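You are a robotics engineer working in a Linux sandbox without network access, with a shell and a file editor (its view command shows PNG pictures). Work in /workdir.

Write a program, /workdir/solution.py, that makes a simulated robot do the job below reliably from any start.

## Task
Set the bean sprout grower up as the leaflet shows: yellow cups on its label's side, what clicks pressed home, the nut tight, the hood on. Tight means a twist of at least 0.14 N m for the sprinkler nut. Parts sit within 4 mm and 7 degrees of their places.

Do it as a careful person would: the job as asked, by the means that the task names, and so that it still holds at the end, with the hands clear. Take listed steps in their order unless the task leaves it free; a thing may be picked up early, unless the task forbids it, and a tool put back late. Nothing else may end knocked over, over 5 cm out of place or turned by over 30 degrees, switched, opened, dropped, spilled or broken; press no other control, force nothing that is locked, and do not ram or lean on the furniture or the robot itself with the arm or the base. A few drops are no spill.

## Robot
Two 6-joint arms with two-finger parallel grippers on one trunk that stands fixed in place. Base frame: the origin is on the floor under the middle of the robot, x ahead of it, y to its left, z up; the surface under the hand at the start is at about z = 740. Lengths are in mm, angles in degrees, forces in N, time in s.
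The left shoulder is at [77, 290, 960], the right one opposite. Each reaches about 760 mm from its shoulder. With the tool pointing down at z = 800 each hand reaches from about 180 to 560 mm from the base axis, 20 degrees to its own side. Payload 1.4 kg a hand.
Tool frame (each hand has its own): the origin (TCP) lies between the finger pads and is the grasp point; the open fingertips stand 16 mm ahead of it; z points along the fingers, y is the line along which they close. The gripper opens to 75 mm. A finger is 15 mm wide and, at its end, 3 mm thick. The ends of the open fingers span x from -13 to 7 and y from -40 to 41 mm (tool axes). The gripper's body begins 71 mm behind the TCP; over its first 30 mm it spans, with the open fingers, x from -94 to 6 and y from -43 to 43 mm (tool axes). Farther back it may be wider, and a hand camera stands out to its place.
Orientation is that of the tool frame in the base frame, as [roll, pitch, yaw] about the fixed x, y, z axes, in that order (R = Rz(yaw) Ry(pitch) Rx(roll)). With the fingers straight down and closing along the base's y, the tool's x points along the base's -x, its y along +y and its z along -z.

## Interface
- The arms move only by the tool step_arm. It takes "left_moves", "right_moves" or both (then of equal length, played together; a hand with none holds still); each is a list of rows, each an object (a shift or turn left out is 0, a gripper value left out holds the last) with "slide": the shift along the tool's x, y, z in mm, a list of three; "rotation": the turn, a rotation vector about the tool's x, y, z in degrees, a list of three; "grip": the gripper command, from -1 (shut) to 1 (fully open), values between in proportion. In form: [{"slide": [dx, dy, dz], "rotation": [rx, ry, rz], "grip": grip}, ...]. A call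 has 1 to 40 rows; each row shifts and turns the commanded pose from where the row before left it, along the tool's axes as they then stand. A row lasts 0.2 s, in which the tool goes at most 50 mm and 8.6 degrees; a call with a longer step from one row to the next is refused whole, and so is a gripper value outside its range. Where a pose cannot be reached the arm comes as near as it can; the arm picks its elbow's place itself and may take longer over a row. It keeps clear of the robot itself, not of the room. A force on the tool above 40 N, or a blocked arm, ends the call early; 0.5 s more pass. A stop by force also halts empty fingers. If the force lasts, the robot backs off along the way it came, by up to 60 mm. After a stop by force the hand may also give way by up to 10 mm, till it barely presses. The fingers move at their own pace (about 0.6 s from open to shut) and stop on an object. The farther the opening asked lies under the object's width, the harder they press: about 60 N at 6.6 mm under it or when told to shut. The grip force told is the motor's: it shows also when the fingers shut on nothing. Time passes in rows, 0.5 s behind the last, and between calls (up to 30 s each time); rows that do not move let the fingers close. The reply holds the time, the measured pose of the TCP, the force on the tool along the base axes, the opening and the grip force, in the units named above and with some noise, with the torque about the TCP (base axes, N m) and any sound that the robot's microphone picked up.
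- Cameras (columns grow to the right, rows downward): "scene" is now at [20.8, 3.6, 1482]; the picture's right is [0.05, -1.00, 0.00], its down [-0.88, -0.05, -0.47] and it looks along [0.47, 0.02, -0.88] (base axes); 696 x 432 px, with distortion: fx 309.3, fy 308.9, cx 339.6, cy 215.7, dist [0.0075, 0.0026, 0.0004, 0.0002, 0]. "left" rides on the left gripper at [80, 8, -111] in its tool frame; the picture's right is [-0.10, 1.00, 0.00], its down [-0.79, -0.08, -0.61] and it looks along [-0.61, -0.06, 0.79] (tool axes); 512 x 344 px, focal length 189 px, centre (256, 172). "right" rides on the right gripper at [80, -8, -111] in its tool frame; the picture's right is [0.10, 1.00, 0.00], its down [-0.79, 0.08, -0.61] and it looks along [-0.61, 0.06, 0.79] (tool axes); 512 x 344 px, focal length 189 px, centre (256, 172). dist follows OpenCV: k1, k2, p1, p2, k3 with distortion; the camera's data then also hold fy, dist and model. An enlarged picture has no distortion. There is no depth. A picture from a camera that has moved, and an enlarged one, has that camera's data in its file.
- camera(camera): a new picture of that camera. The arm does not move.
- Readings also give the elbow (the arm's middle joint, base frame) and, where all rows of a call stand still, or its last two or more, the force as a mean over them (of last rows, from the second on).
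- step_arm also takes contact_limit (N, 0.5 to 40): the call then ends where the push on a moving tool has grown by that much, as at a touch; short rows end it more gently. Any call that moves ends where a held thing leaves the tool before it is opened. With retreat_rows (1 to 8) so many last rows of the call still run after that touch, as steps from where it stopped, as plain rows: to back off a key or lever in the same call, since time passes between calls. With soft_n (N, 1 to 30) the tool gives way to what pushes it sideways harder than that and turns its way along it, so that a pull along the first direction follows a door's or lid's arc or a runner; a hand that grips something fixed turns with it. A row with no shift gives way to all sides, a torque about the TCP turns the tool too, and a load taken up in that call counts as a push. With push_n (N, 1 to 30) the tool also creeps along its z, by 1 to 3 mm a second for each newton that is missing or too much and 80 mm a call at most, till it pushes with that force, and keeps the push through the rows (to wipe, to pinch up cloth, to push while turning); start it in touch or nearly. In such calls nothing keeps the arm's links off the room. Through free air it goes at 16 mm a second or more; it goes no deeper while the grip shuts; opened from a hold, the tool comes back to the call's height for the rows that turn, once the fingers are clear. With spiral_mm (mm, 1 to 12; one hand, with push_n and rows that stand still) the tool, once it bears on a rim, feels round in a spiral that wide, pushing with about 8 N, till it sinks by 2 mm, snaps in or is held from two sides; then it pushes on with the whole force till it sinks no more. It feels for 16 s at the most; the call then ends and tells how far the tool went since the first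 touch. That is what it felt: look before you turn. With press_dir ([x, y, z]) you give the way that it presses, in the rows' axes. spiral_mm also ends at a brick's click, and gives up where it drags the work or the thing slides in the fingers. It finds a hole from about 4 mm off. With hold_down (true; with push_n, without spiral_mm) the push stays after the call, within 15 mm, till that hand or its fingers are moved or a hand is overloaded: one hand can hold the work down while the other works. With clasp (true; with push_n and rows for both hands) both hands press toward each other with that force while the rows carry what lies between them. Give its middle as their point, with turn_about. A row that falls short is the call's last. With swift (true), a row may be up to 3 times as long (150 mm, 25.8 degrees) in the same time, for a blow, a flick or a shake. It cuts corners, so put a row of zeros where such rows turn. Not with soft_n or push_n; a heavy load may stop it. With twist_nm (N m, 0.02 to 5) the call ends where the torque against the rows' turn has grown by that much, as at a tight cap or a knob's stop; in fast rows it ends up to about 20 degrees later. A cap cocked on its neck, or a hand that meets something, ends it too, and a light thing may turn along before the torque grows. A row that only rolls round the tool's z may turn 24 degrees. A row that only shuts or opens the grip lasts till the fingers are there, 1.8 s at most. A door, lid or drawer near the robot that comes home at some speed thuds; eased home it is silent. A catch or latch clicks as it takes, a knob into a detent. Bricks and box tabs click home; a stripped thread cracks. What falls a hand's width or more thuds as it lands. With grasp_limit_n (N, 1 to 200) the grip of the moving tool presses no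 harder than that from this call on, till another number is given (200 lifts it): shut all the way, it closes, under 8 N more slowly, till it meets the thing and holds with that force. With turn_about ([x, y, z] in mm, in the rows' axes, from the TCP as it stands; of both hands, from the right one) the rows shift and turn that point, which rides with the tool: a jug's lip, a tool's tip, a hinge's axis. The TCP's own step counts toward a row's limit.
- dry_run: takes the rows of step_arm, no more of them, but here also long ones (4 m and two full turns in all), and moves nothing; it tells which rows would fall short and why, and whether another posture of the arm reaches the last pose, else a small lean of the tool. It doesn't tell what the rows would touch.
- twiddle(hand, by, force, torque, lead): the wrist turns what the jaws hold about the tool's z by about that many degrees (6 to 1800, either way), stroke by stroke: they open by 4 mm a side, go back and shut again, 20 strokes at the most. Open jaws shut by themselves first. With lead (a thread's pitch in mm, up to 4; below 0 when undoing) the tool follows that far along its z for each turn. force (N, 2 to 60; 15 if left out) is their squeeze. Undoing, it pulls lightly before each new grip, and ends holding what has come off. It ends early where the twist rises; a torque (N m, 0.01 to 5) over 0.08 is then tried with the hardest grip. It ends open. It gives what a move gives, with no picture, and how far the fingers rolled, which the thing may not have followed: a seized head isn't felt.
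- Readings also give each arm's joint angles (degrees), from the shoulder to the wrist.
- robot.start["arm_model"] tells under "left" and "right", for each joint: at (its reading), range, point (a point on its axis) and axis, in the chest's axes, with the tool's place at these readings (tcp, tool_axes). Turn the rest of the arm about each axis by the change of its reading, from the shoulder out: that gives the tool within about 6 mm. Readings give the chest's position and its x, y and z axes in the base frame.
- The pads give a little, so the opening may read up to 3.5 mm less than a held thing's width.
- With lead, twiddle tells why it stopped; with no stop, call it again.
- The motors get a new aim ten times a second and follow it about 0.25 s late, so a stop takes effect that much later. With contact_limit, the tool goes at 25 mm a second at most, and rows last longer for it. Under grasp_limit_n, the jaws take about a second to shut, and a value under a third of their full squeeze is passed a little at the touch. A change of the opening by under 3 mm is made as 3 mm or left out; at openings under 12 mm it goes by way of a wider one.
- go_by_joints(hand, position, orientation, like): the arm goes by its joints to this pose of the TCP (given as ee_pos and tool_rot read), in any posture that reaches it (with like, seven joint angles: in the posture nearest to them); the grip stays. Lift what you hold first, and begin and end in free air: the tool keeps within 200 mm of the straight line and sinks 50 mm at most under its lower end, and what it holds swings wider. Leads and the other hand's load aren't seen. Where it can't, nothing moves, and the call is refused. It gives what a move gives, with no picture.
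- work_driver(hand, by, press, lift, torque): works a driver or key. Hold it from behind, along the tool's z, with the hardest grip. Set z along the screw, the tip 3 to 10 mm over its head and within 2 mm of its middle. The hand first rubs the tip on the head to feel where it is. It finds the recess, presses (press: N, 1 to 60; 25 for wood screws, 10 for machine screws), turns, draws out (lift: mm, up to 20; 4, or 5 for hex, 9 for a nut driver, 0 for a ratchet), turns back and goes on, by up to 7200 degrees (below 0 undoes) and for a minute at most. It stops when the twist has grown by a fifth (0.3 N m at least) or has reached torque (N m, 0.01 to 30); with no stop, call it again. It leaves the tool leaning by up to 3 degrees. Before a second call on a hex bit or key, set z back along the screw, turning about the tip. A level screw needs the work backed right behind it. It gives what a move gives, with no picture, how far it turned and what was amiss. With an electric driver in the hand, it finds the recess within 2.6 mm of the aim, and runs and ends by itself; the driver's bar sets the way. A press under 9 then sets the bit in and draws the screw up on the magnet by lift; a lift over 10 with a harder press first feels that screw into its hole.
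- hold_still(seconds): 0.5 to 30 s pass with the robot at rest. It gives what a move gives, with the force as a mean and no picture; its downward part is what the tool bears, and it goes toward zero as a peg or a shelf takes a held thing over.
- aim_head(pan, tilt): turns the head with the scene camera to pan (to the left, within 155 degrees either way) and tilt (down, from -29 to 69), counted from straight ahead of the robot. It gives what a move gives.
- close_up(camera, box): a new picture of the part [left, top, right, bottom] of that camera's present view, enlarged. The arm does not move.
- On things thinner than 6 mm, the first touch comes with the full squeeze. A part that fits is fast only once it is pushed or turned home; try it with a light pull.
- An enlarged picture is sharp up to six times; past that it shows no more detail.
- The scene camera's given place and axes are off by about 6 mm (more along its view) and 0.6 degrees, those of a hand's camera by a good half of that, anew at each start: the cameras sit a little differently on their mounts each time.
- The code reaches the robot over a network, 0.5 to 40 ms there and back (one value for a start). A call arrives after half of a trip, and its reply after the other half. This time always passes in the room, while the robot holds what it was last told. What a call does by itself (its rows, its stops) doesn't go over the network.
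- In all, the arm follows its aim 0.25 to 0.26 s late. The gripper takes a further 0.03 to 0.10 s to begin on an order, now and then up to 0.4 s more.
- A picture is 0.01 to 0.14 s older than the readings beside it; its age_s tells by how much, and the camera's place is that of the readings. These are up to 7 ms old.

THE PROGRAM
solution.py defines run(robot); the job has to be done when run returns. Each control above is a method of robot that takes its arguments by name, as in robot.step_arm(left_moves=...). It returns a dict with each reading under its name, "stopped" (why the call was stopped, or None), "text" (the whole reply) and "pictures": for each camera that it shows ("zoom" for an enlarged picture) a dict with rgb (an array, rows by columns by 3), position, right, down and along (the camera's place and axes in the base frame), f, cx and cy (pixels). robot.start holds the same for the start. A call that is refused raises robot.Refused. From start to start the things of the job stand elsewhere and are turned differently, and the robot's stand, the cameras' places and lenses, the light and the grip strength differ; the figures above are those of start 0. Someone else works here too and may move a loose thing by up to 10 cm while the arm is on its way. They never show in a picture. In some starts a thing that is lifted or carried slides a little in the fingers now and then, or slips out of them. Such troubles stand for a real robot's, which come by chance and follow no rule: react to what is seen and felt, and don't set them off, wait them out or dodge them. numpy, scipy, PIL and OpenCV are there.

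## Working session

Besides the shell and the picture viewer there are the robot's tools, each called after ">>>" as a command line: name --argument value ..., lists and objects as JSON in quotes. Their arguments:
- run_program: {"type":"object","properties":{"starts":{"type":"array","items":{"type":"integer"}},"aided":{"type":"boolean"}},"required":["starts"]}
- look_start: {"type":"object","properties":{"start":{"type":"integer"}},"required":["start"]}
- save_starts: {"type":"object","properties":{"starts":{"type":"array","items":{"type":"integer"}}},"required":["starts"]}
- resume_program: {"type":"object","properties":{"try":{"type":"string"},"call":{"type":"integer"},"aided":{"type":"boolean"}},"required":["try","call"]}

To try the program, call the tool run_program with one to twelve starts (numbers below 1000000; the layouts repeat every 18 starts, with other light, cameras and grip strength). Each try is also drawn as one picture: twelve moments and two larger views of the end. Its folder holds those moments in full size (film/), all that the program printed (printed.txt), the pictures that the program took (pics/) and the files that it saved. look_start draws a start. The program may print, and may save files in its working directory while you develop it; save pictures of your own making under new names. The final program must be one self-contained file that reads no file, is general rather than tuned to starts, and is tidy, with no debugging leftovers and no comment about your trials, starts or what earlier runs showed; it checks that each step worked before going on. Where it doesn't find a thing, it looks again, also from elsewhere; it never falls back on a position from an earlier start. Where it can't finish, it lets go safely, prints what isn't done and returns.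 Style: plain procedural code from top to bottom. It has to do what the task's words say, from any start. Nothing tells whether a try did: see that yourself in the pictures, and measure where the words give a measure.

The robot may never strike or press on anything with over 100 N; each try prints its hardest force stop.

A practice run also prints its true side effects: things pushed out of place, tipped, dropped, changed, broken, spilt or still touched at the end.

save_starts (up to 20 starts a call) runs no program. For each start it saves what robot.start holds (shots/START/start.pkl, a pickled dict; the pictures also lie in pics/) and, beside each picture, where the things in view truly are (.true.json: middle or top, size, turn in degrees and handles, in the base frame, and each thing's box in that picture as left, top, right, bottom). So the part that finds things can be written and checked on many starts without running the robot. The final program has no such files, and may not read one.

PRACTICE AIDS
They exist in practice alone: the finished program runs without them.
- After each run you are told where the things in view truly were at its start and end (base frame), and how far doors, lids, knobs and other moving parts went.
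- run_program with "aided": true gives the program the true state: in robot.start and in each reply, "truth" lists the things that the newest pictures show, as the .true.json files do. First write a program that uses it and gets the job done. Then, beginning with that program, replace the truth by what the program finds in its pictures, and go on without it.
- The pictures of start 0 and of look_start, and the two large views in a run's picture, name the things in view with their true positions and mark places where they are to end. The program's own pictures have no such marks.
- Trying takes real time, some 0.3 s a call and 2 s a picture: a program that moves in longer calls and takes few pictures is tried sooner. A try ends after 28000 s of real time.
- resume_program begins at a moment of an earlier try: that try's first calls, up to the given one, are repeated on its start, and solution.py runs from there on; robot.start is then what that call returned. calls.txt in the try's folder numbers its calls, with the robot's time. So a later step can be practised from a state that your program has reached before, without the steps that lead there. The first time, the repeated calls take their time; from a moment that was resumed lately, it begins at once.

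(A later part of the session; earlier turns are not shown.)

```bash
cd /workdir; sed -n 1,340p src/7_job.py
```

```text
# ---------------------------------------------------------------- choosing a grip

LEANS = np.arange(-35, 56, 5)
SPARE = 14          # how much wider than a part the fingers open
HOOD_RISE = 128     # how high over its seat the hood is carried, to clear the nut


def grip_pose(kind, yaw, lean, raised=0):
    """The tool's pose in the part's frame, with the lowest corner of the fingertips at the part's tip height."""
    part, lean = PARTS[kind], np.asarray(lean, float)
    c, s = np.cos(np.radians(lean)), np.sin(np.radians(lean))
    height = part['tips'] + raised + np.max([(z - 9) * c + x * s for x, z in ((4.2, 16), (6, 11), (-7, 16), (-22, -4))], 0)
    at = np.stack([part['out'] + 0 * height, 0 * height, height], -1)
    return frame(R=turn(2, yaw)) @ tool_pose(at, 0, lean) @ frame(-PADS)


def awkwardness(arm, poses, lift, width, things, screening=()):
    """How ill each tool pose suits, with the way back along the fingers and a lift (inf: it cannot be done).

    The screening things should not stand between the camera and the pads. Poses that were tried in vain suit less."""
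    ways = [poses, poses @ frame([0, 0, -40]), shifted(poses, lift * UP)]
    q, room = joints(arm, np.array(ways))
    q, room = q[0], room.min(0)
    cost = 0.3 * np.maximum(16 - room, 0) ** 2 + (q[..., 4] / 14) ** 2 + (q[..., 5] / 35) ** 2
    for T in arm['tried']:
        cost += 50 * np.exp(-np.square((poses - T) / [0.5, 0.5, 0.5, 60]).sum((-1, -2)))
    cost = np.where(room > 2, cost + np.maximum(-SIDE[arm['hand']] * q[..., 0] - 45, 0) ** 2 / 20, np.inf)
    able = np.isfinite(cost)
    if able.any():
        gap = np.min([clearance(arm, T[able], hand_balls(arm['hand'], width), things) for T in ways], 0)
        lines_of_sight = np.concatenate([np.linspace([*PADS, 20], [80, 0, z, 0], 12) for z in (-111, -151)])
        sight_gap = gaps(poses[able], lines_of_sight, named('robot') + [t for t in screening if t['kind'] not in ('table', 'board')])
        trouble = (np.maximum(12 - gap, 0) ** 2).sum(1) + (np.clip(-sight_gap, 0, 20) ** 2).sum(1)
        cost[able] += np.where((gap.min(1) > 0.3) & (sight_gap[:, 0] > 0), trouble, np.inf)
    return cost


def choose_grip(arm, thing, seat, rise):
    """The best grip for taking a thing to its seat: its cost, the grip, and the seat turned to suit the arm."""
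    part = PARTS[thing['kind']]
    yaws = np.arange(0, 360, 6 if part['facets'] == 36 else 5)
    off_its_peg = thing['kind'] == 'cross' and thing['pose'][2, 3] < BOARD + 4
    grips = grip_pose(thing['kind'], yaws, LEANS[:, None], 2.5 * off_its_peg)
    others, width = in_the_way(arm, thing), part['width'] + SPARE
    take = awkwardness(arm, thing['pose'] @ grips, part['free'] + 8, width, others + [thing], others)
    take[:, yaws % part['facets'] != 0] = np.inf
    put = awkwardness(arm, seat @ grips, rise, width, others + [dict(thing, pose=seat)])
    same = (yaws[:, None] - yaws) % part['repeat'] == 0
    cost = np.where(same, take[:, :, None] + put[:, None], np.inf) + (((LEANS - 22) / 5) ** 2)[:, None, None]
    lean, at_take, at_put = np.unravel_index(cost.argmin(), cost.shape)
    if thing['kind'] != 'weight' and np.isfinite(cost.min()): note('grip', arm['hand'], thing['name'], 'lean', LEANS[lean], 'yaw', yaws[at_take], yaws[at_put], 'cost %.0f %.0f %.0f' % (cost.min(), take[lean, at_take], put[lean, at_put]))  #D
    return cost.min(), grips[lean, at_take], yaws[at_put] - yaws[at_take]


# ---------------------------------------------------------------- taking and fitting a part

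def take(arm, thing, grip):
    """Grip a part and lift it. Gives False where it is not as expected, so that a new plan is needed."""
    part, shape = PARTS[thing['kind']], SHAPES[thing['kind']]
    width, slant = min(part['width'] + SPARE, 75), 1 if tilt(thing['pose']) < 1 else 4
    park_others(arm)
    travel(arm, thing['pose'] @ grip @ frame([0, 0, -40]), width)
    doubt = [3, 3, 4 if thing['kind'] == 'cross' or slant > 1 else 1.5, slant, slant, 2]
    T = sight(arm, hand_view(arm, outline(thing), 22), shape, thing['pose'], doubt, screens(arm, thing), 0.42, 35)
    arm['tried'].append(thing['pose'] @ grip)
    if T is None:
        forget(thing)
        return False
    thing['pose'] = T
    if joints(arm, T @ grip)[1] < 0 or clearance(arm, (T @ grip)[None], hand_balls(arm['hand'], width), [])[0, -1] < -2:
        return False
    settle(arm, T @ grip @ frame([0, 0, -6]), 4)
    view = hand_view(arm, outline(thing), 6)
    T, score, _ = locate(view, shape, [thing['pose']], 5, [1.5, 1.5, 1.5, 0.5, 0.5, 0.7], screens(arm, thing), 1)
    show('near', view, [(shape, T)], screens(arm, thing), score, (inv(thing['pose']) @ T)[:3, 3], (inv(T @ grip) @ tool(arm))[:3, 3])  #D
    if score < 0.3:
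        raise Trouble('the %s is not between the fingers' % thing['name'])
    thing['pose'] = T
    settle(arm, T @ grip)
    set_fingers(arm, 0, part['squeeze'])
    note('width', arm['width'])  #D
    if not part['width'] - 8 < arm['width'] < part['width'] + 2.5:
        set_fingers(arm, width)
        raise Trouble('the fingers did not close on the %s' % thing['name'])
    seen = inv(tool(arm)) @ thing['pose']
    pads = apply(seen, grip[:3, 3] + 9 * grip[:3, 2])
    square_on = rotmat(np.degrees(np.cross(seen[:3, :3] @ grip[:3, 1] if part['facets'] > 5 else
                                           unit(np.array([0, 1, 0]) - seen[:3, 2] * seen[1, 2]), [0, 1, 0])))
    arm['held'], arm['grip'], arm['taken'] = thing, inv(frame(pads * [1, 0, 1], square_on) @ frame(-pads) @ seen), tool(arm)
    straight(arm, shifted(tool(arm), (part['free'] + 8) * (T[:3, 2] if tilt(T) < 8 else UP)), 8)
    check_load(arm)
    return True


def let_go(arm):
    thing = arm['held']
    thing['pose'] = tool(arm) @ inv(arm['grip'])
    arm['held'] = None
    set_fingers(arm, min(PARTS[thing['kind']]['width'] + SPARE, 75))
    straight(arm, tool(arm) @ frame([0, 0, -40]))


def put_down(arm, T):
    """Lower the tool to a pose at which what it holds stands on something, and let go."""
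    travel(arm, shifted(T, (PARTS[arm['held']['kind']]['free'] + 12) * UP))
    straight(arm, shifted(T, -5 * UP), 5, free=False)
    press(arm, 0)
    let_go(arm)


def free_spots(thing):
    """Places on the board or the table with room for a part and the fingers."""
    view, board, radius = SCENE['lens'], THINGS['board'], np.linalg.norm(part_balls(thing['kind'])[:, :2], axis=1).max()
    spots = lattice(range(240, 640, 30), range(-600, 601, 30), BOARD)
    inside = ([170, 410] - np.abs(apply(inv(board['pose']), spots)[:, :2])).min(1)
    spots[inside < 0, 2] = TABLE
    others = [t for t in THINGS.values() if t is not thing and t['kind'] not in ('table', 'board')]
    room = gaps(frame(spots + 8 * UP), np.zeros((1, 4)), others).min(1)
    plain = sample(view, painted(view, 'ground'), spots[:, None] + ring(radius + 20, 0, 16))[0].mean(1) > 0.85
    good = plain & (np.abs(inside) > radius + 12) & (room > radius + 20)
    return spots[good], np.maximum(radius + 50 - room[good], 0) + np.maximum(radius + 35 - np.abs(inside[good]), 0)


def choose_move(arm, thing):
    """The best way to stand a part up within easy reach, or else to lay it down on the way there: cost, grip, tool pose."""
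    part, (spots, cramped) = PARTS[thing['kind']], free_spots(thing)
    out = (spots - shoulder(arm['hand']))[:, :2]
    cramped = cramped + (np.maximum(np.abs(np.linalg.norm(out, axis=1) - 330) - 50, 0) / 10) ** 2
    near = np.argsort(cramped)[:36]
    yaws, leans, width = np.arange(0, 360, part['facets']), np.arange(-180, 180, 5), min(part['width'] + SPARE, 75)
    slants = {s: s * s / 10 for s in ((0,) if thing['kind'] == 'riser' else (-20, -10, 0, 10, 20))}
    if tilt(thing['pose']) > 45:
        slants.update({side * s: (300 if tilt(thing['pose']) < 135 else 100) + (s - 90) ** 2 / 10 for s in (80, 90, 100, 110) for side in (1, -1)})
    headings = np.degrees(np.arctan2(out[near, 1], out[near, 0])) + np.array([-40, 0, 40])[:, None]
    others, balls, best = in_the_way(arm, thing), part_balls(thing['kind']), (np.inf, None, None)
    for depth in (9, 12):
        grips = frame(R=turn(2, yaws)) @ tool_pose([part['out'], 0, part['waist']], 0, leans[:, None]) @ frame([0, 0, -depth])
        poses, take_cost = thing['pose'] @ grips, np.full(grips.shape[:2], np.inf)
        sensible = (poses[..., 2, 2] < -0.5) & (np.abs(poses[..., 2, 1]) < 0.4)
        take_cost[sensible] = awkwardness(arm, poses[sensible], part['free'] + 8, width, others + [thing], others) + 5 * (depth - 9)
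        for lean, costs, row in zip(leans, take_cost, grips):
            for slant, penalty in slants.items():
                lean_down = (lean - slant + 180) % 360 - 180
                if costs.min() + penalty < best[0] and -45 <= lean_down <= 60 and len(near):
                    held = tool_pose([0, 0, 0], 0, lean_down) @ inv(row[costs.argmin()])
                    offset = apply(held, [0, 0, half_height(thing['kind'])]) * [1, 1, 0] + (apply(held, balls[:, :3])[:, 2].min() - 2) * UP
                    downs = frame(spots[near], turn(2, headings)) @ tool_pose(-offset, 0, lean_down)
                    cost = costs.min() + penalty + cramped[near] + awkwardness(arm, downs, 25, width, others)
                    if abs(slant) > 45:     # the grip that will stand it up has to be possible there, too
                        next_grip = tool_pose([0, 0, part['width'] / 2 + 3], 0, -30 if slant > 0 else 40) @ frame([0, 0, -12])
                        cost += awkwardness(arm, frame(spots[near], turn(2, headings)) @ next_grip, 25, width, others)
                    if cost.min() < best[0]:
                        best = cost.min(), row[costs.argmin()], downs.reshape(-1, 4, 4)[cost.argmin()]
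                        DEV['move'] = (lean, slant, lean_down, depth, costs.min())  #D
    note('move', arm['hand'], thing['name'], '%.0f' % best[0], DEV.pop('move', None), None if best[2] is None else best[2][:3, 3])  #D
    return best


def restage(things):
    """Move one of some parts that no single grip takes to the seat."""
    plans = [(*choose_move(arm, thing), arm, thing) for thing in things for arm in ARMS.values()]
    cost, grip, down, arm, thing = min(plans, key=lambda plan: plan[0])
    if not np.isfinite(cost):
        raise Trouble('no hand can take the %s' % thing['name'])
    if take(arm, thing, grip):
        goal = down @ inv(grip) @ arm['grip']
        put_down(arm, frame(goal[:3, 3], down[:3, :3]))
        forget(thing)


def landing(arm, tip, height):
    """The joints and the place of a point on the tool, once the shoulder alone has lowered it to a height."""
    q = arm['q'].copy()
    for _ in range(3):
        point = apply(tool(arm, q), tip)
        q[1] += (height - point[2]) / rates(arm, point, q)[2, 1]
    return q, point


def line_up(arm, mouth, play):
    """Trim the wrist until lowering the shoulder would bring the part's foot onto the mouth."""
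    tip = inv(arm['grip'])[:3, 3]
    for _ in range(12):
        q, point = landing(arm, tip, mouth[2])
        miss = (mouth - point)[:2]
        note('line', miss, 'gap %.1f' % (apply(tool(arm), tip)[2] - mouth[2]))  #D
        if np.linalg.norm(miss) < play:
            return
        J = rates(arm, point, q)
        J = J[:2] - np.outer(J[:2, 1], J[2] / J[2, 1])
        step = np.zeros(6)
        step[[3, 4]] = np.linalg.solve(J[:, [3, 4]], miss)
        if abs(step[4]) < 0.3:
            step[4], step[[3, 5]] = 0, np.linalg.solve(J[:, [3, 5]], miss)
        nudge(arm, np.clip(step, -2, 2) * (np.abs(step) * np.linalg.norm(J, axis=0) > 0.55 * play))


def poise(arm, seat, height, drop):
    """Bring the part to where the shoulder alone lowers it, by drop mm, to this height over its seat."""
    over = seat @ frame([0, 0, height])
    q = joints(arm, over @ arm['grip'])[0]
    q[1] += drop / rates(arm, over[:3, 3], q)[2, 1]
    straight(arm, tool(arm, q), 8)


def lower(arm, height):
    """Lower the part's foot to a height by the shoulder alone, so that the other joints' friction holds them."""
    ahead = lag(arm, arm['q'])
    aim = landing(arm, inv(arm['grip'])[:3, 3], height)[0] + ahead + np.eye(6)[1] * arm['band']
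    send(arm, list(np.linspace(arm['q'] + ahead, aim, 5)) + [aim])


def height_over(arm, seat):
    return (inv(seat) @ tool(arm) @ inv(arm['grip']))[2, 3]


def look_at_work(arm, base):
    """Find the base and the held part afresh. The deck is found together with the riser that stands in it."""
    group = [base] + [t for t in fitted() if (base['kind'], t['kind']) == ('deck', 'riser')]
    wide, near = sight_grower(arm, outline(base), 10), check_load(arm)
    shape, blockers, doubt = shape_of(group), screens(arm, *group), [1, 1, 0.5, 0.3, 0.3, 0.5]
    T = locate(wide, shape, [base['pose']], 3, doubt, blockers, 1, 3)[0]
    T, score, info = refine([wide, near], shape, T, doubt, blockers, (4, 3, 3, 2, 2))
    show('base', wide, [(shape, T)], blockers, score, (inv(base['pose']) @ T)[:3, 3], rotvec((inv(base['pose']) @ T)[:3, :3]), np.sqrt(np.diag(np.linalg.inv(info + 1e-2 * np.eye(6)))))  #D
    if base['kind'] in ('deck', 'cross') and score > 0.45:
        off = inv(base['pose']) @ T
        move_along(group, base['pose'] @ levelled(off, 0))
    return T


def press_home(arm, most):
    """Press what the fingers hold down, harder and harder till it clicks, and ease off."""
    for force in (3, 6, 10, 15, 20, 25, 30):
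        if force <= most and not clicked():
            press(arm, force)
            note('press', force, tool(arm)[:3, 3])  #D
    press(arm, 0)


def centre_up(arm, base, place):
    """Shift a part that has play on its seat to the middle of its place in the tank."""
    for _ in range(3):
        seat, tank = look_at_work(arm, base) @ place, THINGS['tank']['pose']
        x, y, z = apply(inv(tank), seat[:3, 3])
        seat[:3, 3] = apply(tank, [40 * round(x / 40), 40 * round(y / 40), z])
        note('centre', (inv(seat) @ arm['held']['pose'])[:3, 3], '%.1f %.1f' % (x, y))  #D
        if np.linalg.norm((inv(seat) @ arm['held']['pose'])[:2, 3]) < 1.7:
            return
        poise(arm, seat, 0, 4)
        line_up(arm, seat[:3, 3], 0.7)
        lower(arm, seat[2, 3] - 3)
        press(arm, 0)


def insert(arm, base, place):
    """Bring the held part into its place, which is given in the frame of the base."""
    thing = arm['held']
    kind, entry = thing['kind'], PARTS[thing['kind']]['entry']
    travel(arm, base['pose'] @ place @ frame([0, 0, entry + 22]) @ arm['grip'])
    check_load(arm)
    sight_grower(arm, outline(THINGS['tank']))
    arm['tried'].append(base['pose'] @ place @ arm['grip'])
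    for farther in (0, 0, -1.2, 1.2, -2.4, 2.4):        # along the camera's view, where it judges least well
        goal = base['pose'] @ place @ arm['grip']
        if gaps(goal[None], hand_balls(arm['hand'], arm['width']), in_the_way(arm)).min() < -1.5:
            raise Trouble('the %s has slid too far in the fingers' % thing['name'])
        listen_anew()
        poise(arm, base['pose'] @ place, entry, 6.5)
        seat = look_at_work(arm, base) @ place
        mouth = apply(seat, [0, 0, entry])
        line_up(arm, mouth + farther * unit((mouth - (tool(arm) @ arm['mount'])[:3, 3]) * [1, 1, 0]), PARTS[kind]['play'])
        lower(arm, mouth[2] - 9)
        where(arm, seat, 'lowered')  #D
        if height_over(arm, seat) > entry - 4:
            press_home(arm, 3)
            where(arm, seat, 'pushed')  #D
        if height_over(arm, seat) > entry - 3 and not clicked() and kind != 'nut':
            feel_in(arm)
            where(arm, seat, 'felt')  #D
        if height_over(arm, seat) > entry - 3 and not clicked():
            continue
        if not clicked():
            straight(arm, seat @ frame([0, 0, -2]) @ arm['grip'], 6, free=False)
            where(arm, seat, 'down')  #D
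        if height_over(arm, seat) > 6 and not clicked():
            feel_in(arm)
            where(arm, seat, 'felt')  #D
        press_home(arm, 30 if kind in CLICKING else 3)
        where(arm, seat, 'eased')  #D
        if clicked() if kind in CLICKING else height_over(arm, seat) < 4:
            if kind in ('deck', 'cup', 'weight'):
                centre_up(arm, base, place)
            seen_bias(arm, base, place)  #D
            return
    raise Trouble('the %s does not go in' % thing['name'])


def seated(view, kind, seat, blockers, reach=6):
    """The pose of a part, if the view shows it on its seat."""
    depths, yaws = ((0, -4, -7.5), (0, 9, 18, 27)) if kind == 'nut' else ((0,), (0,))
    guesses = [seat @ frame([0, 0, z], turn(2, yaw)) for z in depths for yaw in yaws]
    T, score, _ = locate(view, SHAPES[kind], guesses, reach, [2, 2, 3, 1.5, 1.5, 3], blockers)
    off = inv(seat) @ T
    heights = apply(off, ring(SOLIDS[kind][0][4], 0, 8))[:, 2]
    show('placed', view, [(SHAPES[kind], T)], blockers, score, off[:3, 3], rotvec(off[:3, :3]))  #D
    if score > 0.38 and np.linalg.norm(off[:2, 3]) < 7 and heights.max() < 4.5 and heights.min() > min(depths) - 6:
        yaw = heading(off) if kind in ('deck', 'cross', 'nut', 'hood') else 0
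        return seat @ frame(off[:3, 3] * [kind != 'riser', kind != 'riser', kind == 'nut'], turn(2, yaw))


def share_out(loose, seats):
    """The plan for the first seat, where the loose parts are shared out among the seats as suits the arms best."""
    rise = HOOD_RISE if loose[0]['kind'] == 'hood' else PARTS[loose[0]['kind']]['entry'] + 22
    plans = [[min(((*choose_grip(arm, thing, seat, rise), arm, thing) for arm in ARMS.values()), key=lambda plan: plan[0])
              for thing in loose] for seat in seats[:len(loose)]]
    costs = [[min(plan[0], 1500 - 100 * k) for plan in row] for k, row in enumerate(plans)]
    return plans[0][linear_sum_assignment(costs)[1][0]]


def fit(name, places):
    """Take a loose part of this name to the first of some places, each a base and a pose in its frame.

    Gives the part, or None if it is not there yet."""
    kind, loose, (base, place) = name.split()[-1], [t for t in named(name) if not t['fitted']], places[0]
    if not loose:
        raise Trouble('no %s is found' % name)
    cost, grip, yaw, arm, thing = share_out(loose, [each['pose'] @ at for each, at in places])
    note('plan', arm['hand'], name, 'cost %.0f' % cost, 'lean %.0f' % np.degrees(np.arccos(-grip[2, 2])), thing['pose'][:3, 3])  #D
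    if not np.isfinite(cost):
        return restage(loose)
    if not take(arm, thing, grip):
        return None
    SCENE['may be seated'] = True
    if kind == 'hood':
        cover(arm, base['pose'] @ place @ frame(R=turn(2, yaw)))
        let_go(arm)
        view, blockers = grower_view(np.concatenate([hand_faces(arm), faces_of([thing])])), hand_faces(arm)
    else:
        insert(arm, base, place @ frame(R=turn(2, yaw)))
```

```bash
cd /workdir; sed -n 340,670p src/7_job.py; cat dev/hooks.py
```

```text
        insert(arm, base, place @ frame(R=turn(2, yaw)))
        let_go(arm)
        view = hand_view(arm, outline(thing), 25)
        view['pose'] = sight_grower(arm, outline(THINGS['tank']))['pose']
        blockers = np.zeros((0, 3, 3))
    T = seated(view, kind, base['pose'] @ place, np.concatenate([blockers, screens(arm, thing)]))
    if T is None:
        raise Trouble('the %s does not sit right' % name)
    thing.update(pose=T, fitted=True)
    return thing


# ---------------------------------------------------------------- the nut

NUT_OPEN = 42


def choose_stroke():
    """The arm, the lean, the first heading and the length of the best stroke for turning the nut."""
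    yaws, leans, options = np.arange(-180, 180, 3), np.arange(20, 51, 5), []
    things = [t for t in THINGS.values() if t['kind'] not in ('nut', 'cross', 'riser')]
    for arm in ARMS.values():
        for lean in leans:
            poses = frame(THINGS['nut']['pose'][:3, 3]) @ grip_pose('nut', yaws, lean + 0 * yaws)
            able = (joints(arm, poses)[1] > 5) & (gaps(poses, hand_balls(arm['hand'], NUT_OPEN), things).min(1) > 5)
            for span in np.split(yaws[able], np.flatnonzero(np.diff(yaws[able]) > 3) + 1):
                if len(span) > 14:
                    length = min(np.ptp(span), 162)
                    options.append((length - 2 * lean + 0.01 * np.ptp(span), arm, lean, span.mean() + length / 2, length))
    if not options:
        raise Trouble('no arm can turn the nut')
    return max(options, key=lambda option: option[0])[1:]


def look_at_nut(arm):
    """Find the nut and the cross afresh. Gives the gap that is left between them."""
    nut, cross = THINGS['nut'], THINGS['cross']
    view, height = hand_view(arm, outline(cross), 6), nut['pose'][2, 3] - cross['pose'][2, 3]
    N, score, _ = locate(view, SHAPES['nut'], [nut['pose'] @ frame(R=turn(2, a)) for a in (0, 9, 18, 27)], 12,
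                         [2, 2, 2, 0.3, 0.3, 6], hand_faces(arm), 4, 5)
    show('nut', view, [(SHAPES['nut'], N)], hand_faces(arm), score, (inv(nut['pose']) @ N)[:3, 3], heading(N))  #D
    nut['pose'] = N
    C, cross_score, _ = locate(view, SHAPES['cross'], N @ frame([0, 0, -height], turn(2, np.arange(0, 90, 4))), 2.5,
                               [0.1, 0.1, 2, 0.3, 0.3, 4], screens(arm, cross), 3, 5)
    shift = C[:3, 3] - cross['pose'][:3, 3]
    show('cross', view, [(SHAPES['cross'], C)], screens(arm, cross), cross_score, shift, heading(C))  #D
    if min(score, cross_score) < 0.35:
        raise Trouble('the nut and the cross are not seen on the riser')
    for thing in fitted():
        thing['pose'] = shifted(thing['pose'], shift)
    nut['pose'], cross['pose'] = (frame(T[:3, 3], turn(2, heading(T))) for T in (N, C))
    return N[2, 3] - C[2, 3] - 10


def grip_nut(arm, lean, first, squeeze):
    """Grip the nut by the flats nearest to the first heading. Gives the heading of the grip."""
    nut = THINGS['nut']['pose']
    yaw = first - (first - heading(nut)) % 36
    settle(arm, frame(nut[:3, 3] + 1.2 * UP) @ grip_pose('nut', yaw, lean))
    set_fingers(arm, 0, squeeze)
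    if not 23 < arm['width'] < 32:
        raise Trouble('the fingers did not close on the nut')
    return yaw


def swing(arm, lean, start, end, rate, above, **how):
    """Turn the hand about the nut from one heading to another, by rate degrees a row."""
    yaws = np.linspace(start, end, 2 + int(abs(end - start) / rate))[1:]
    glide(arm, joints(arm, frame(THINGS['nut']['pose'][:3, 3] + above * UP) @ grip_pose('nut', yaws, lean + 0 * yaws))[0], **how)


def reseat(arm):
    """Stand the riser, which has come out of the pump, straight by the nut in the fingers, and press it home."""
    nut = THINGS['nut']
    arm['held'], arm['grip'] = nut, inv(nut['pose']) @ tool(arm)
    for lift in (0, 2, 4, 2, 4):
        if popped():
            tank = look_at_work(arm, THINGS['tank'])
            axis = apply(tank, [0, 0, apply(inv(tank), nut['pose'][:3, 3])[2] + lift])
            note('reseat', axis - nut['pose'][:3, 3], rotvec(levelled(nut['pose'], 0)[:3, :3].T @ nut['pose'][:3, :3]), true_lean())  #D
            straight(arm, frame(axis, turn(2, heading(nut['pose']))) @ arm['grip'], 3, free=False)
            press_home(arm, 25)
    arm['held'] = None
    if popped():
        raise Trouble('the riser has come out of the pump')


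def stroke(arm, lean, first, end, most, rate):
    """Turn the nut on, with a light push that keeps it in the thread and the riser in the pump. Gives the last twist."""
    yaw = grip_nut(arm, lean, first, 25 if rate > 4 else 50)
    end = yaw if popped() else max(end, yaw - most)
    if probe(arm): end = yaw  #D
    swing(arm, lean, yaw, end, rate, 1.2, rest=0, free=False, push=4)
    twist = arm['twist']
    note('stroke %.0f by %.0f rate %.1f twist %.2f w %.1f' % (yaw, yaw - end, rate, twist, arm['width']), DEV['reply'][arm['hand'] + '_wrist_force'], 'off', (tool(arm) @ inv(grip_pose('nut', end, lean)))[:3, 3] - THINGS['nut']['pose'][:3, 3] - 1.2 * UP)  #D
    send(arm, [arm['aim']] * 4)
    press(arm, 0)
    if popped():
        THINGS['nut']['pose'] = THINGS['nut']['pose'] @ frame(R=turn(2, end - yaw))
        reseat(arm)
    set_fingers(arm, NUT_OPEN)
    swing(arm, lean, end, first - 18, 7, 3)
    return twist


def tighten():
    """Run the nut down till it is tight; the riser then turns along, until the cross is square with the tank."""
    arm, lean, first, length = choose_stroke()
    note('strokes', arm['hand'], lean, first, length)  #D
    park_others(arm)
    start = grip_pose('nut', first - 18, lean)
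    travel(arm, frame(THINGS['nut']['pose'][:3, 3]) @ start @ frame([0, 0, -40]), NUT_OPEN)
    sight_grower(arm, outline(THINGS['tank']))
    straight(arm, frame(THINGS['nut']['pose'][:3, 3] + 4 * UP) @ start)
    idle, tight = [], False
    for _ in range(60):
        if tight:
            sight_grower(arm, outline(THINGS['tank']), 0)
        gap = look_at_nut(arm)
        skew = (heading(THINGS['cross']['pose']) - heading(THINGS['tank']['pose']) + 3) % 90 - 3
        robot = arm['robot']; truth_nut(robot, gap, skew)  #D
        if tight and skew < 3 and not popped():
            return straight(arm, tool(arm) @ frame([0, 0, -40]))
        listen_anew()
        twist = stroke(arm, lean, first, first - length, skew if tight else length, 7 if gap > 1 and not tight else 2.5)
        if twist > (np.median(idle) if len(idle) > 2 else 0.1) + 0.22 and gap < 2.5:
            tight = True
        elif gap > 1:
            idle.append(twist)
    raise Trouble('the nut does not get tight')


# ---------------------------------------------------------------- the hood

def grower_view(blockers):
    """A picture from the scene camera, with that camera's pose set by the grower."""
    tank = THINGS['tank']['pose']
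    view = scene_view(apply(tank, np.vstack([oblong(92, 92, z) for z in (0, 190)])), 14)
    T, score, _ = locate(view, shape_of(fitted()), [tank], 14, [6, 6, 2, 0.2, 0.2, 1.5], blockers)
    show('scenetank', view, [(shape_of(fitted()), T)], blockers, score, (inv(tank) @ T)[:3, 3], rotvec((inv(tank) @ T)[:3, :3]))  #D
    if score < 0.25:
        raise Trouble('the grower is not seen')
    return dict(view, pose=tank @ inv(T) @ view['pose'])


def see_hood(arm, reach):
    """Learn from the scene camera how the held hood stands over the tank."""
    hood = arm['held']
    hood['pose'] = tool(arm) @ inv(arm['grip'])
    view = grower_view(np.concatenate([hand_faces(arm), faces_of([hood])]))
    if hood['pose'][2, 3] > BOARD + 100:
        view = dict(scene_view(outline(hood), 8 + reach), pose=view['pose'])
    blockers = np.concatenate([hand_faces(arm), faces_of(fitted())])
    draws = np.random.default_rng(0).normal(size=(8, 3)) * reach / 8
    guesses = [hood['pose']] + [hood['pose'] @ frame([0, 0, 0], rotmat(w)) for w in draws]
    H, score, _ = locate(view, SHAPES['hood'], guesses, reach, np.array([1, 1, 1, 0.5, 0.5, 0.5]) * reach / 3, blockers)
    show('scenehood', view, [(SHAPES['hood'], H)], blockers, score, (inv(hood['pose']) @ H)[:3, 3], (inv(THINGS['tank']['pose']) @ H)[:3, 3], rotvec((inv(THINGS['tank']['pose']) @ H)[:3, :3]))  #D
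    if score < 0.3:
        raise Trouble('the hood is not seen over the tank')
    hood['pose'], arm['grip'] = H, inv(H) @ tool(arm)


def misfit(thing, seat):
    """How far the corners of a thing lie from where they would on the seat: sideways, and upward."""
    corners = oblong(90, 90, 0)
    miss = apply(inv(seat) @ thing['pose'], corners) - corners
    return np.abs(miss[:, :2]).max(), miss[:, 2].max()


def cover(arm, seat):
    """Lower the hood over the grower onto the tank's shoulder."""
    hood = arm['held']
    arm['tried'].append(seat @ arm['grip'])
    travel(arm, seat @ frame([0, 0, HOOD_RISE]) @ arm['grip'], margin=30)
    see_hood(arm, 24)
    straight(arm, seat @ frame([0, 0, HOOD_RISE - 15]) @ arm['grip'], 8)
    for _ in range(4):
        for _ in range(5):
            straight(arm, seat @ frame([0, 0, 24]) @ arm['grip'], 8)
            see_hood(arm, 9)
            note('misfit', misfit(hood, seat))  #D
            if popped():
                raise Trouble('the hood has knocked the riser out')
            if misfit(hood, seat)[0] < 2:
                break
        straight(arm, seat @ frame([0, 0, -2]) @ arm['grip'], 4, free=False)
        where(arm, seat, 'down')  #D
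        if height_over(arm, seat) > 5:
            feel_in(arm)
            where(arm, seat, 'felt')  #D
        listen_anew()
        press_home(arm, 10)
        see_hood(arm, 9)
        note('misfit', misfit(hood, seat))  #D
        if max(misfit(hood, seat)) < 4:
            return
    raise Trouble('the hood does not go on')


# ---------------------------------------------------------------- the job

HOLES = {'far left': (40, 40), 'far right': (40, -40), 'near left': (-40, 40), 'near right': (-40, -40)}
# step: the part, the step whose part it sits on, and where (x runs from the label's side to the far side)
STEPS = {'drain cap': ('cap', 'tank', (0, -48, 6.5)), 'pump': ('pump', 'tank', (0, 0, 6.5)),
         'deck': ('deck', 'tank', (0, 0, 40)), 'riser': ('riser', 'deck', (0, 0, -14)),
         **{hole + ' cup': ('green cup' if x > 0 else 'yellow cup', 'deck', (x, y, -7.5)) for hole, (x, y) in HOLES.items()},
         **{hole + ' weight': ('weight', hole + ' cup', (0, 0, 40)) for hole in HOLES},
         'cross': ('cross', 'deck', (0, 0, 68)), 'nut': ('nut', 'cross', (0, 0, 17.5)), 'hood': ('hood', 'tank', (0, 0, 36))}


def get_bearings(arm):
    """Calibrate an arm and its camera on the fingers and the tank."""
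    park_others(arm)
    find_mount(arm)
    middle = apply(THINGS['tank']['pose'], [0, 0, 150])
    out = middle[:2] - shoulder(arm['hand'])[:2]
    poses = tool_pose(middle - 40 * np.r_[unit(out), 0], np.degrees(np.arctan2(out[1], out[0])), np.arange(15, 55, 3))
    travel(arm, poses[np.argmax(joints(arm, poses)[1] > 8)], margin=50)
    if arm['mount_score'] < 0.85:
        find_mount(arm)
    sight_grower(arm, outline(THINGS['tank']), 40)
    sight_grower(arm, outline(THINGS['tank']), 5)
    note('bias', arm['bias'])  #D
    arm['ready'] = True


def clear_hands():
    """Put back whatever is still held, and take both hands out of the way."""
    for arm in ARMS.values():
        order(arm, 'hold_still', seconds=0.5)
        if arm['astray']:
            relax(arm)
        thing = arm['held']
        if thing is not None and arm['width'] < PARTS[thing['kind']]['width'] - 9:
            arm['held'] = None
            forget(thing)
        elif thing is not None and (thing['fitted'] or thing['kind'] in CLICKING and clicked()):
            let_go(arm)
        elif thing is not None:
            straight(arm, shifted(tool(arm), 15 * UP), 6, free=False)
            put_down(arm, arm['taken'])
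            SCENE['may be seated'] = False
        elif arm['squeeze'] > 5:
            set_fingers(arm, arm['width'] + SPARE)
        park(arm)


def take_stock(step, done, tries):
    """Find the parts for a step afresh; the one in hand may have come to sit on its seat."""
    name, base, at = STEPS[step]
    kind, least = name.split()[-1], 0.52 - 0.01 * tries
    clear_hands()
    for thing in named(name):
        if not any(thing is other for other in done.values()):
            SCENE['may be seated'] |= thing['fitted']
            forget(thing)
    if SCENE['may be seated'] and (kind not in CLICKING or clicked()):
        view, blockers = dict(grower_view(None), grey=SCENE['lens']['grey']), faces_of(fitted())
        T = seated(view, kind, done[base]['pose'] @ frame(at), blockers)
        if T is not None and (kind == 'hood' or standing_out(view, name, SHAPES[kind], T, blockers) > 0.15):
            add(name, T)['fitted'] = True
    if 'tank' not in done:
        order(ARMS['left'], 'aim_head', pan=0, tilt=56)
    survey([name] if 'tank' in done else KIT, least)
    done['tank'] = THINGS['tank']
    for arm in ARMS.values():
        if not arm['ready']:
            get_bearings(arm)
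    if name in missing():
        search(name, least)
    SCENE['may be seated'] &= name in missing()


def advance(step, done):
    """Go on with a step."""
    name = STEPS[step][0]
    places = [(done[base], frame(at)) for other, (part, base, at) in STEPS.items() if part == name and other not in done]
    sitting = [t for t in named(name) if t['fitted'] and not any(t is other for other in done.values())]
    thing = sitting[0] if sitting else fit(name, places)
    if thing is not None:
        if name == 'nut':
            checkpoint('nuton', done)  #D
            tighten()
        done[step], SCENE['may be seated'] = thing, False
        listen_anew()
        for arm in ARMS.values():
            arm['tried'].clear()
        checkpoint(step, done)  #D


def run(robot):
    begin_log(robot)  #D
    SCENE['robot'], SCENE['may be seated'], done, sure = robot, False, {}, False
    for hand in SIDE:
        ARMS[hand] = new_arm(robot, hand)
    add('robot', frame())
    add('table', frame([500, 0, TABLE]))
    sure = resume(robot, done)  #D
    left, tries = list(STEPS), dict.fromkeys(STEPS, 0)
    while left and tries[left[0]] < 12:
        step = left[0]
        note('=====', step)  #D
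        try:
            if not sure or STEPS[step][0] in missing():
                take_stock(step, done, tries[step])
                report(robot)  #D
            sure = True
            advance(step, done)
        except Trouble as trouble:
            print('%s: %s' % (step, trouble))
            note('TROUBLE', trouble)  #D
            sure = False
        tries[step] += 1
        if popped() and 'hood' not in done:
            done.pop('nut', None)       # that step presses the riser home again
        left = [step for step in STEPS if step not in done]
    if left:
        print('Not done:', ', '.join(left))
    for _ in range(3):
        try:
            return clear_hands()
        except Trouble as trouble:
            print('Clearing the hands:', trouble)



# ================================================================ development hooks
import pickle, time
np.set_printoptions(precision=2, suppress=True, linewidth=200)
DEV = dict(n=0, calls=0, t=0, fits=[])
def note(*a):
    with open('trace.txt', 'a') as f: print('[%d %.0fs]' % (DEV['calls'], DEV['t']), *a, file=f)
def begin_log(robot):
    for name in ('step_arm', 'go_by_joints', 'close_up', 'camera', 'aim_head', 'hold_still', 'twiddle'):
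        def wrap(f):
            def g(**k):
                DEV['calls'] += 1
                r = f(**k)
                if 'truth' in r: DEV['truth'] = r['truth']
                return r
            return g
        setattr(robot, name, wrap(getattr(robot, name)))
def log_reply(arm, control, reply):
    DEV['t'] = reply['t']; DEV['reply'] = reply
    if reply['t'] > LIMIT: raise TimeUp()
    extra = [l for l in reply['text'].split('\n') if l.split(':')[0] not in reply and 'joints allow' not in l and l.strip()]
    if np.abs(arm['q'] - arm['aim']).max() > 8 and control == 'step_arm':
        note('LAG', arm['q'], arm['aim'], [l for l in reply['text'].split('\n') if not l.startswith(('left', 'right', 'chest', 'head'))], reply[arm['hand'] + '_wrist_force'])
    known = ('t', 'stopped', 'text', 'pictures', 'truth', 'chest position', 'chest axes', 'head pan, tilt')
    extra += ['%s=%s' % kv for kv in reply.items() if kv[0] not in known and not kv[0].startswith(('left', 'right'))]
    extra = [e for e in extra if not e.startswith(('stops so far', 'stopped in'))]
    if reply['stopped'] or extra: note('REPLY', control, reply['stopped'], extra)
def where(arm, seat, tag):
    D = inv(seat) @ tool(arm) @ inv(arm['grip']); r = DEV['reply']; h = arm['hand']
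    note(tag, D[:3, 3], rotvec(D[:3, :3]), 'F', r[h + '_wrist_force'], 'w', arm['width'])
def show(tag, view, items, blockers, score, *more):
    DEV['n'] += 1
    im = np.ascontiguousarray((255 * (view['rgb'] / 255.) ** 0.7).astype(np.uint8)[..., ::-1])
    for shape, T in items:
        p, _ = edge_points(view, shape, T, blockers, 250)
        for u in pixels(view, apply(inv(view['pose']) @ T, p)):
            cv2.circle(im, tuple(np.round(u * 16).astype(int).tolist()), 8, (255, 255, 0), -1, cv2.LINE_AA, 4)
    cv2.imwrite('v%03d_%s.jpg' % (DEV['n'], tag), im)
    note('v%03d' % DEV['n'], tag, '%.2f' % score, *more)
    with open('fits.pkl', 'ab') as f:
        pickle.dump(dict(n=DEV['n'], tag=tag, call=DEV['calls'], pose=view['pose'], T=items[0][1], score=score,
                         things={k: (t['kind'], t['pose'], t['fitted']) for k, t in THINGS.items()},
                         arms={h: dict(tool=tool(a), width=a['width'], q=a['q'], held=a['held'] and a['held']['name']) for h, a in ARMS.items()},
                         f=view['f'], centre=view['centre']), f)
def checkpoint(name, done):
    state = dict(calls=DEV['calls'], things=THINGS, done=done, heard=HEARD, scene={k: v if k != 'lens' else dict({a: v[a] for a in ('f', 'size', 'centre', 'pose', 'grey')}, tone=v['tone'].clip(0, 255).astype(np.uint8)) for k, v in SCENE.items() if k != 'robot'},
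                 arms={h: {k: (v if k != 'lens' else {a: v[a] for a in ('f', 'size', 'centre')}) for k, v in a.items() if k != 'robot'} for h, a in ARMS.items()})
    pickle.dump(state, open('state_%04d_%s.pkl' % (DEV['calls'], name.replace(' ', '_')), 'wb'))
    note('checkpoint', name)
STATE = None
def resume(robot, done):
    if STATE is None: return False
    import base64
    s = pickle.loads(base64.b64decode(STATE)); THINGS.update(s['things']); SCENE.update(s['scene']); SCENE['robot'] = robot; done.update(s['done']); SCENE['lens']['tone'] = np.float32(SCENE['lens']['tone']); DEV['calls'] = s['calls']
    for h, a in s['arms'].items(): ARMS[h] = dict(a, robot=robot)
    if 'robot' not in THINGS: THINGS['robot'] = dict(name='robot', kind='robot', pose=frame(), fitted=False)
    for t in THINGS.values(): t['solids'] = SOLIDS.get(t['kind'], t.get('solids'))
    return True
def truth_nut(robot, gap, skew):
    d = {t['name'][-5:]: t['yaw'] for t in DEV.get('truth', []) if any(k in t['name'] for k in ('nut', 'cross', 'tank', 'riser'))}
    note('gap %.2f skew %.1f' % (gap, skew), d, 'rel', (d.get('r nut', 0) - d.get(' pipe', 0) + 180) % 360 - 180)

NAMES = {'cup deck': 'deck', 'soybean cup': 'yellow cup', 'mung bean cup': 'green cup', 'bean weight': 'weight', 'sprinkler cross': 'cross','smoked hood': 'hood', 'drain cap': 'cap', 'water pump': 'pump', 'riser pipe': 'riser', 'sprinkler nut': 'nut'}
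def report(robot):
    note('stock', 'missing', missing(), '; '.join('%s %s %.0f' % (k, centre(t).round().astype(int).tolist(), tilt(t['pose'])) for k, t in THINGS.items() if t['name'] in KIT))
_new_arm = new_arm
def new_arm(robot, hand):
    return _new_arm(robot, hand) if STATE is None else None

def log_lag(arm, way):
    if arm['astray'] or not way[1:4].any(): return
    unit_wind = wind_up(arm, arm['q'], apply(tool(arm), PADS), 1)
    with open('lag.txt', 'a') as f:
        print(arm['hand'], arm['held']['kind'] if arm['held'] else 'none', *np.r_[way, arm['aim'] - arm['q'], unit_wind, arm['band'], arm['q']].round(3), file=f)
def seen_bias(arm, base, place):
    kind = arm['held']['kind']
    if kind not in ('riser', 'cross', 'nut', 'cap', 'pump'): return
    seat = look_at_work(arm, base) @ place
    P = arm['held']['pose']
    eye = (tool(arm) @ arm['mount'])[:3, 3]
    for z in (0, PARTS[kind]['entry']):
        foot = apply(P, [0, 0, z]); off = foot - apply(seat, [0, 0, z]); along = unit((foot - eye) * [1, 1, 0])
        note('SEEN', kind, 'z%.0f along %.2f across %.2f up %.2f' % (z, off @ along, off @ np.cross(UP, along), off[2]), 'tilt', rotvec((inv(seat) @ P)[:3, :3]))
def true_lean():
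    return [(t['name'], t['centre'], t['tilt']) for t in DEV.get('truth', []) if t['name'] in ('riser pipe', 'sprinkler nut')]
def probe(arm):
    return False

LIMIT = 1650
class TimeUp(Exception): pass
_run = run
def run(robot):
    try: _run(robot)
    except TimeUp: print('dev time limit')
```

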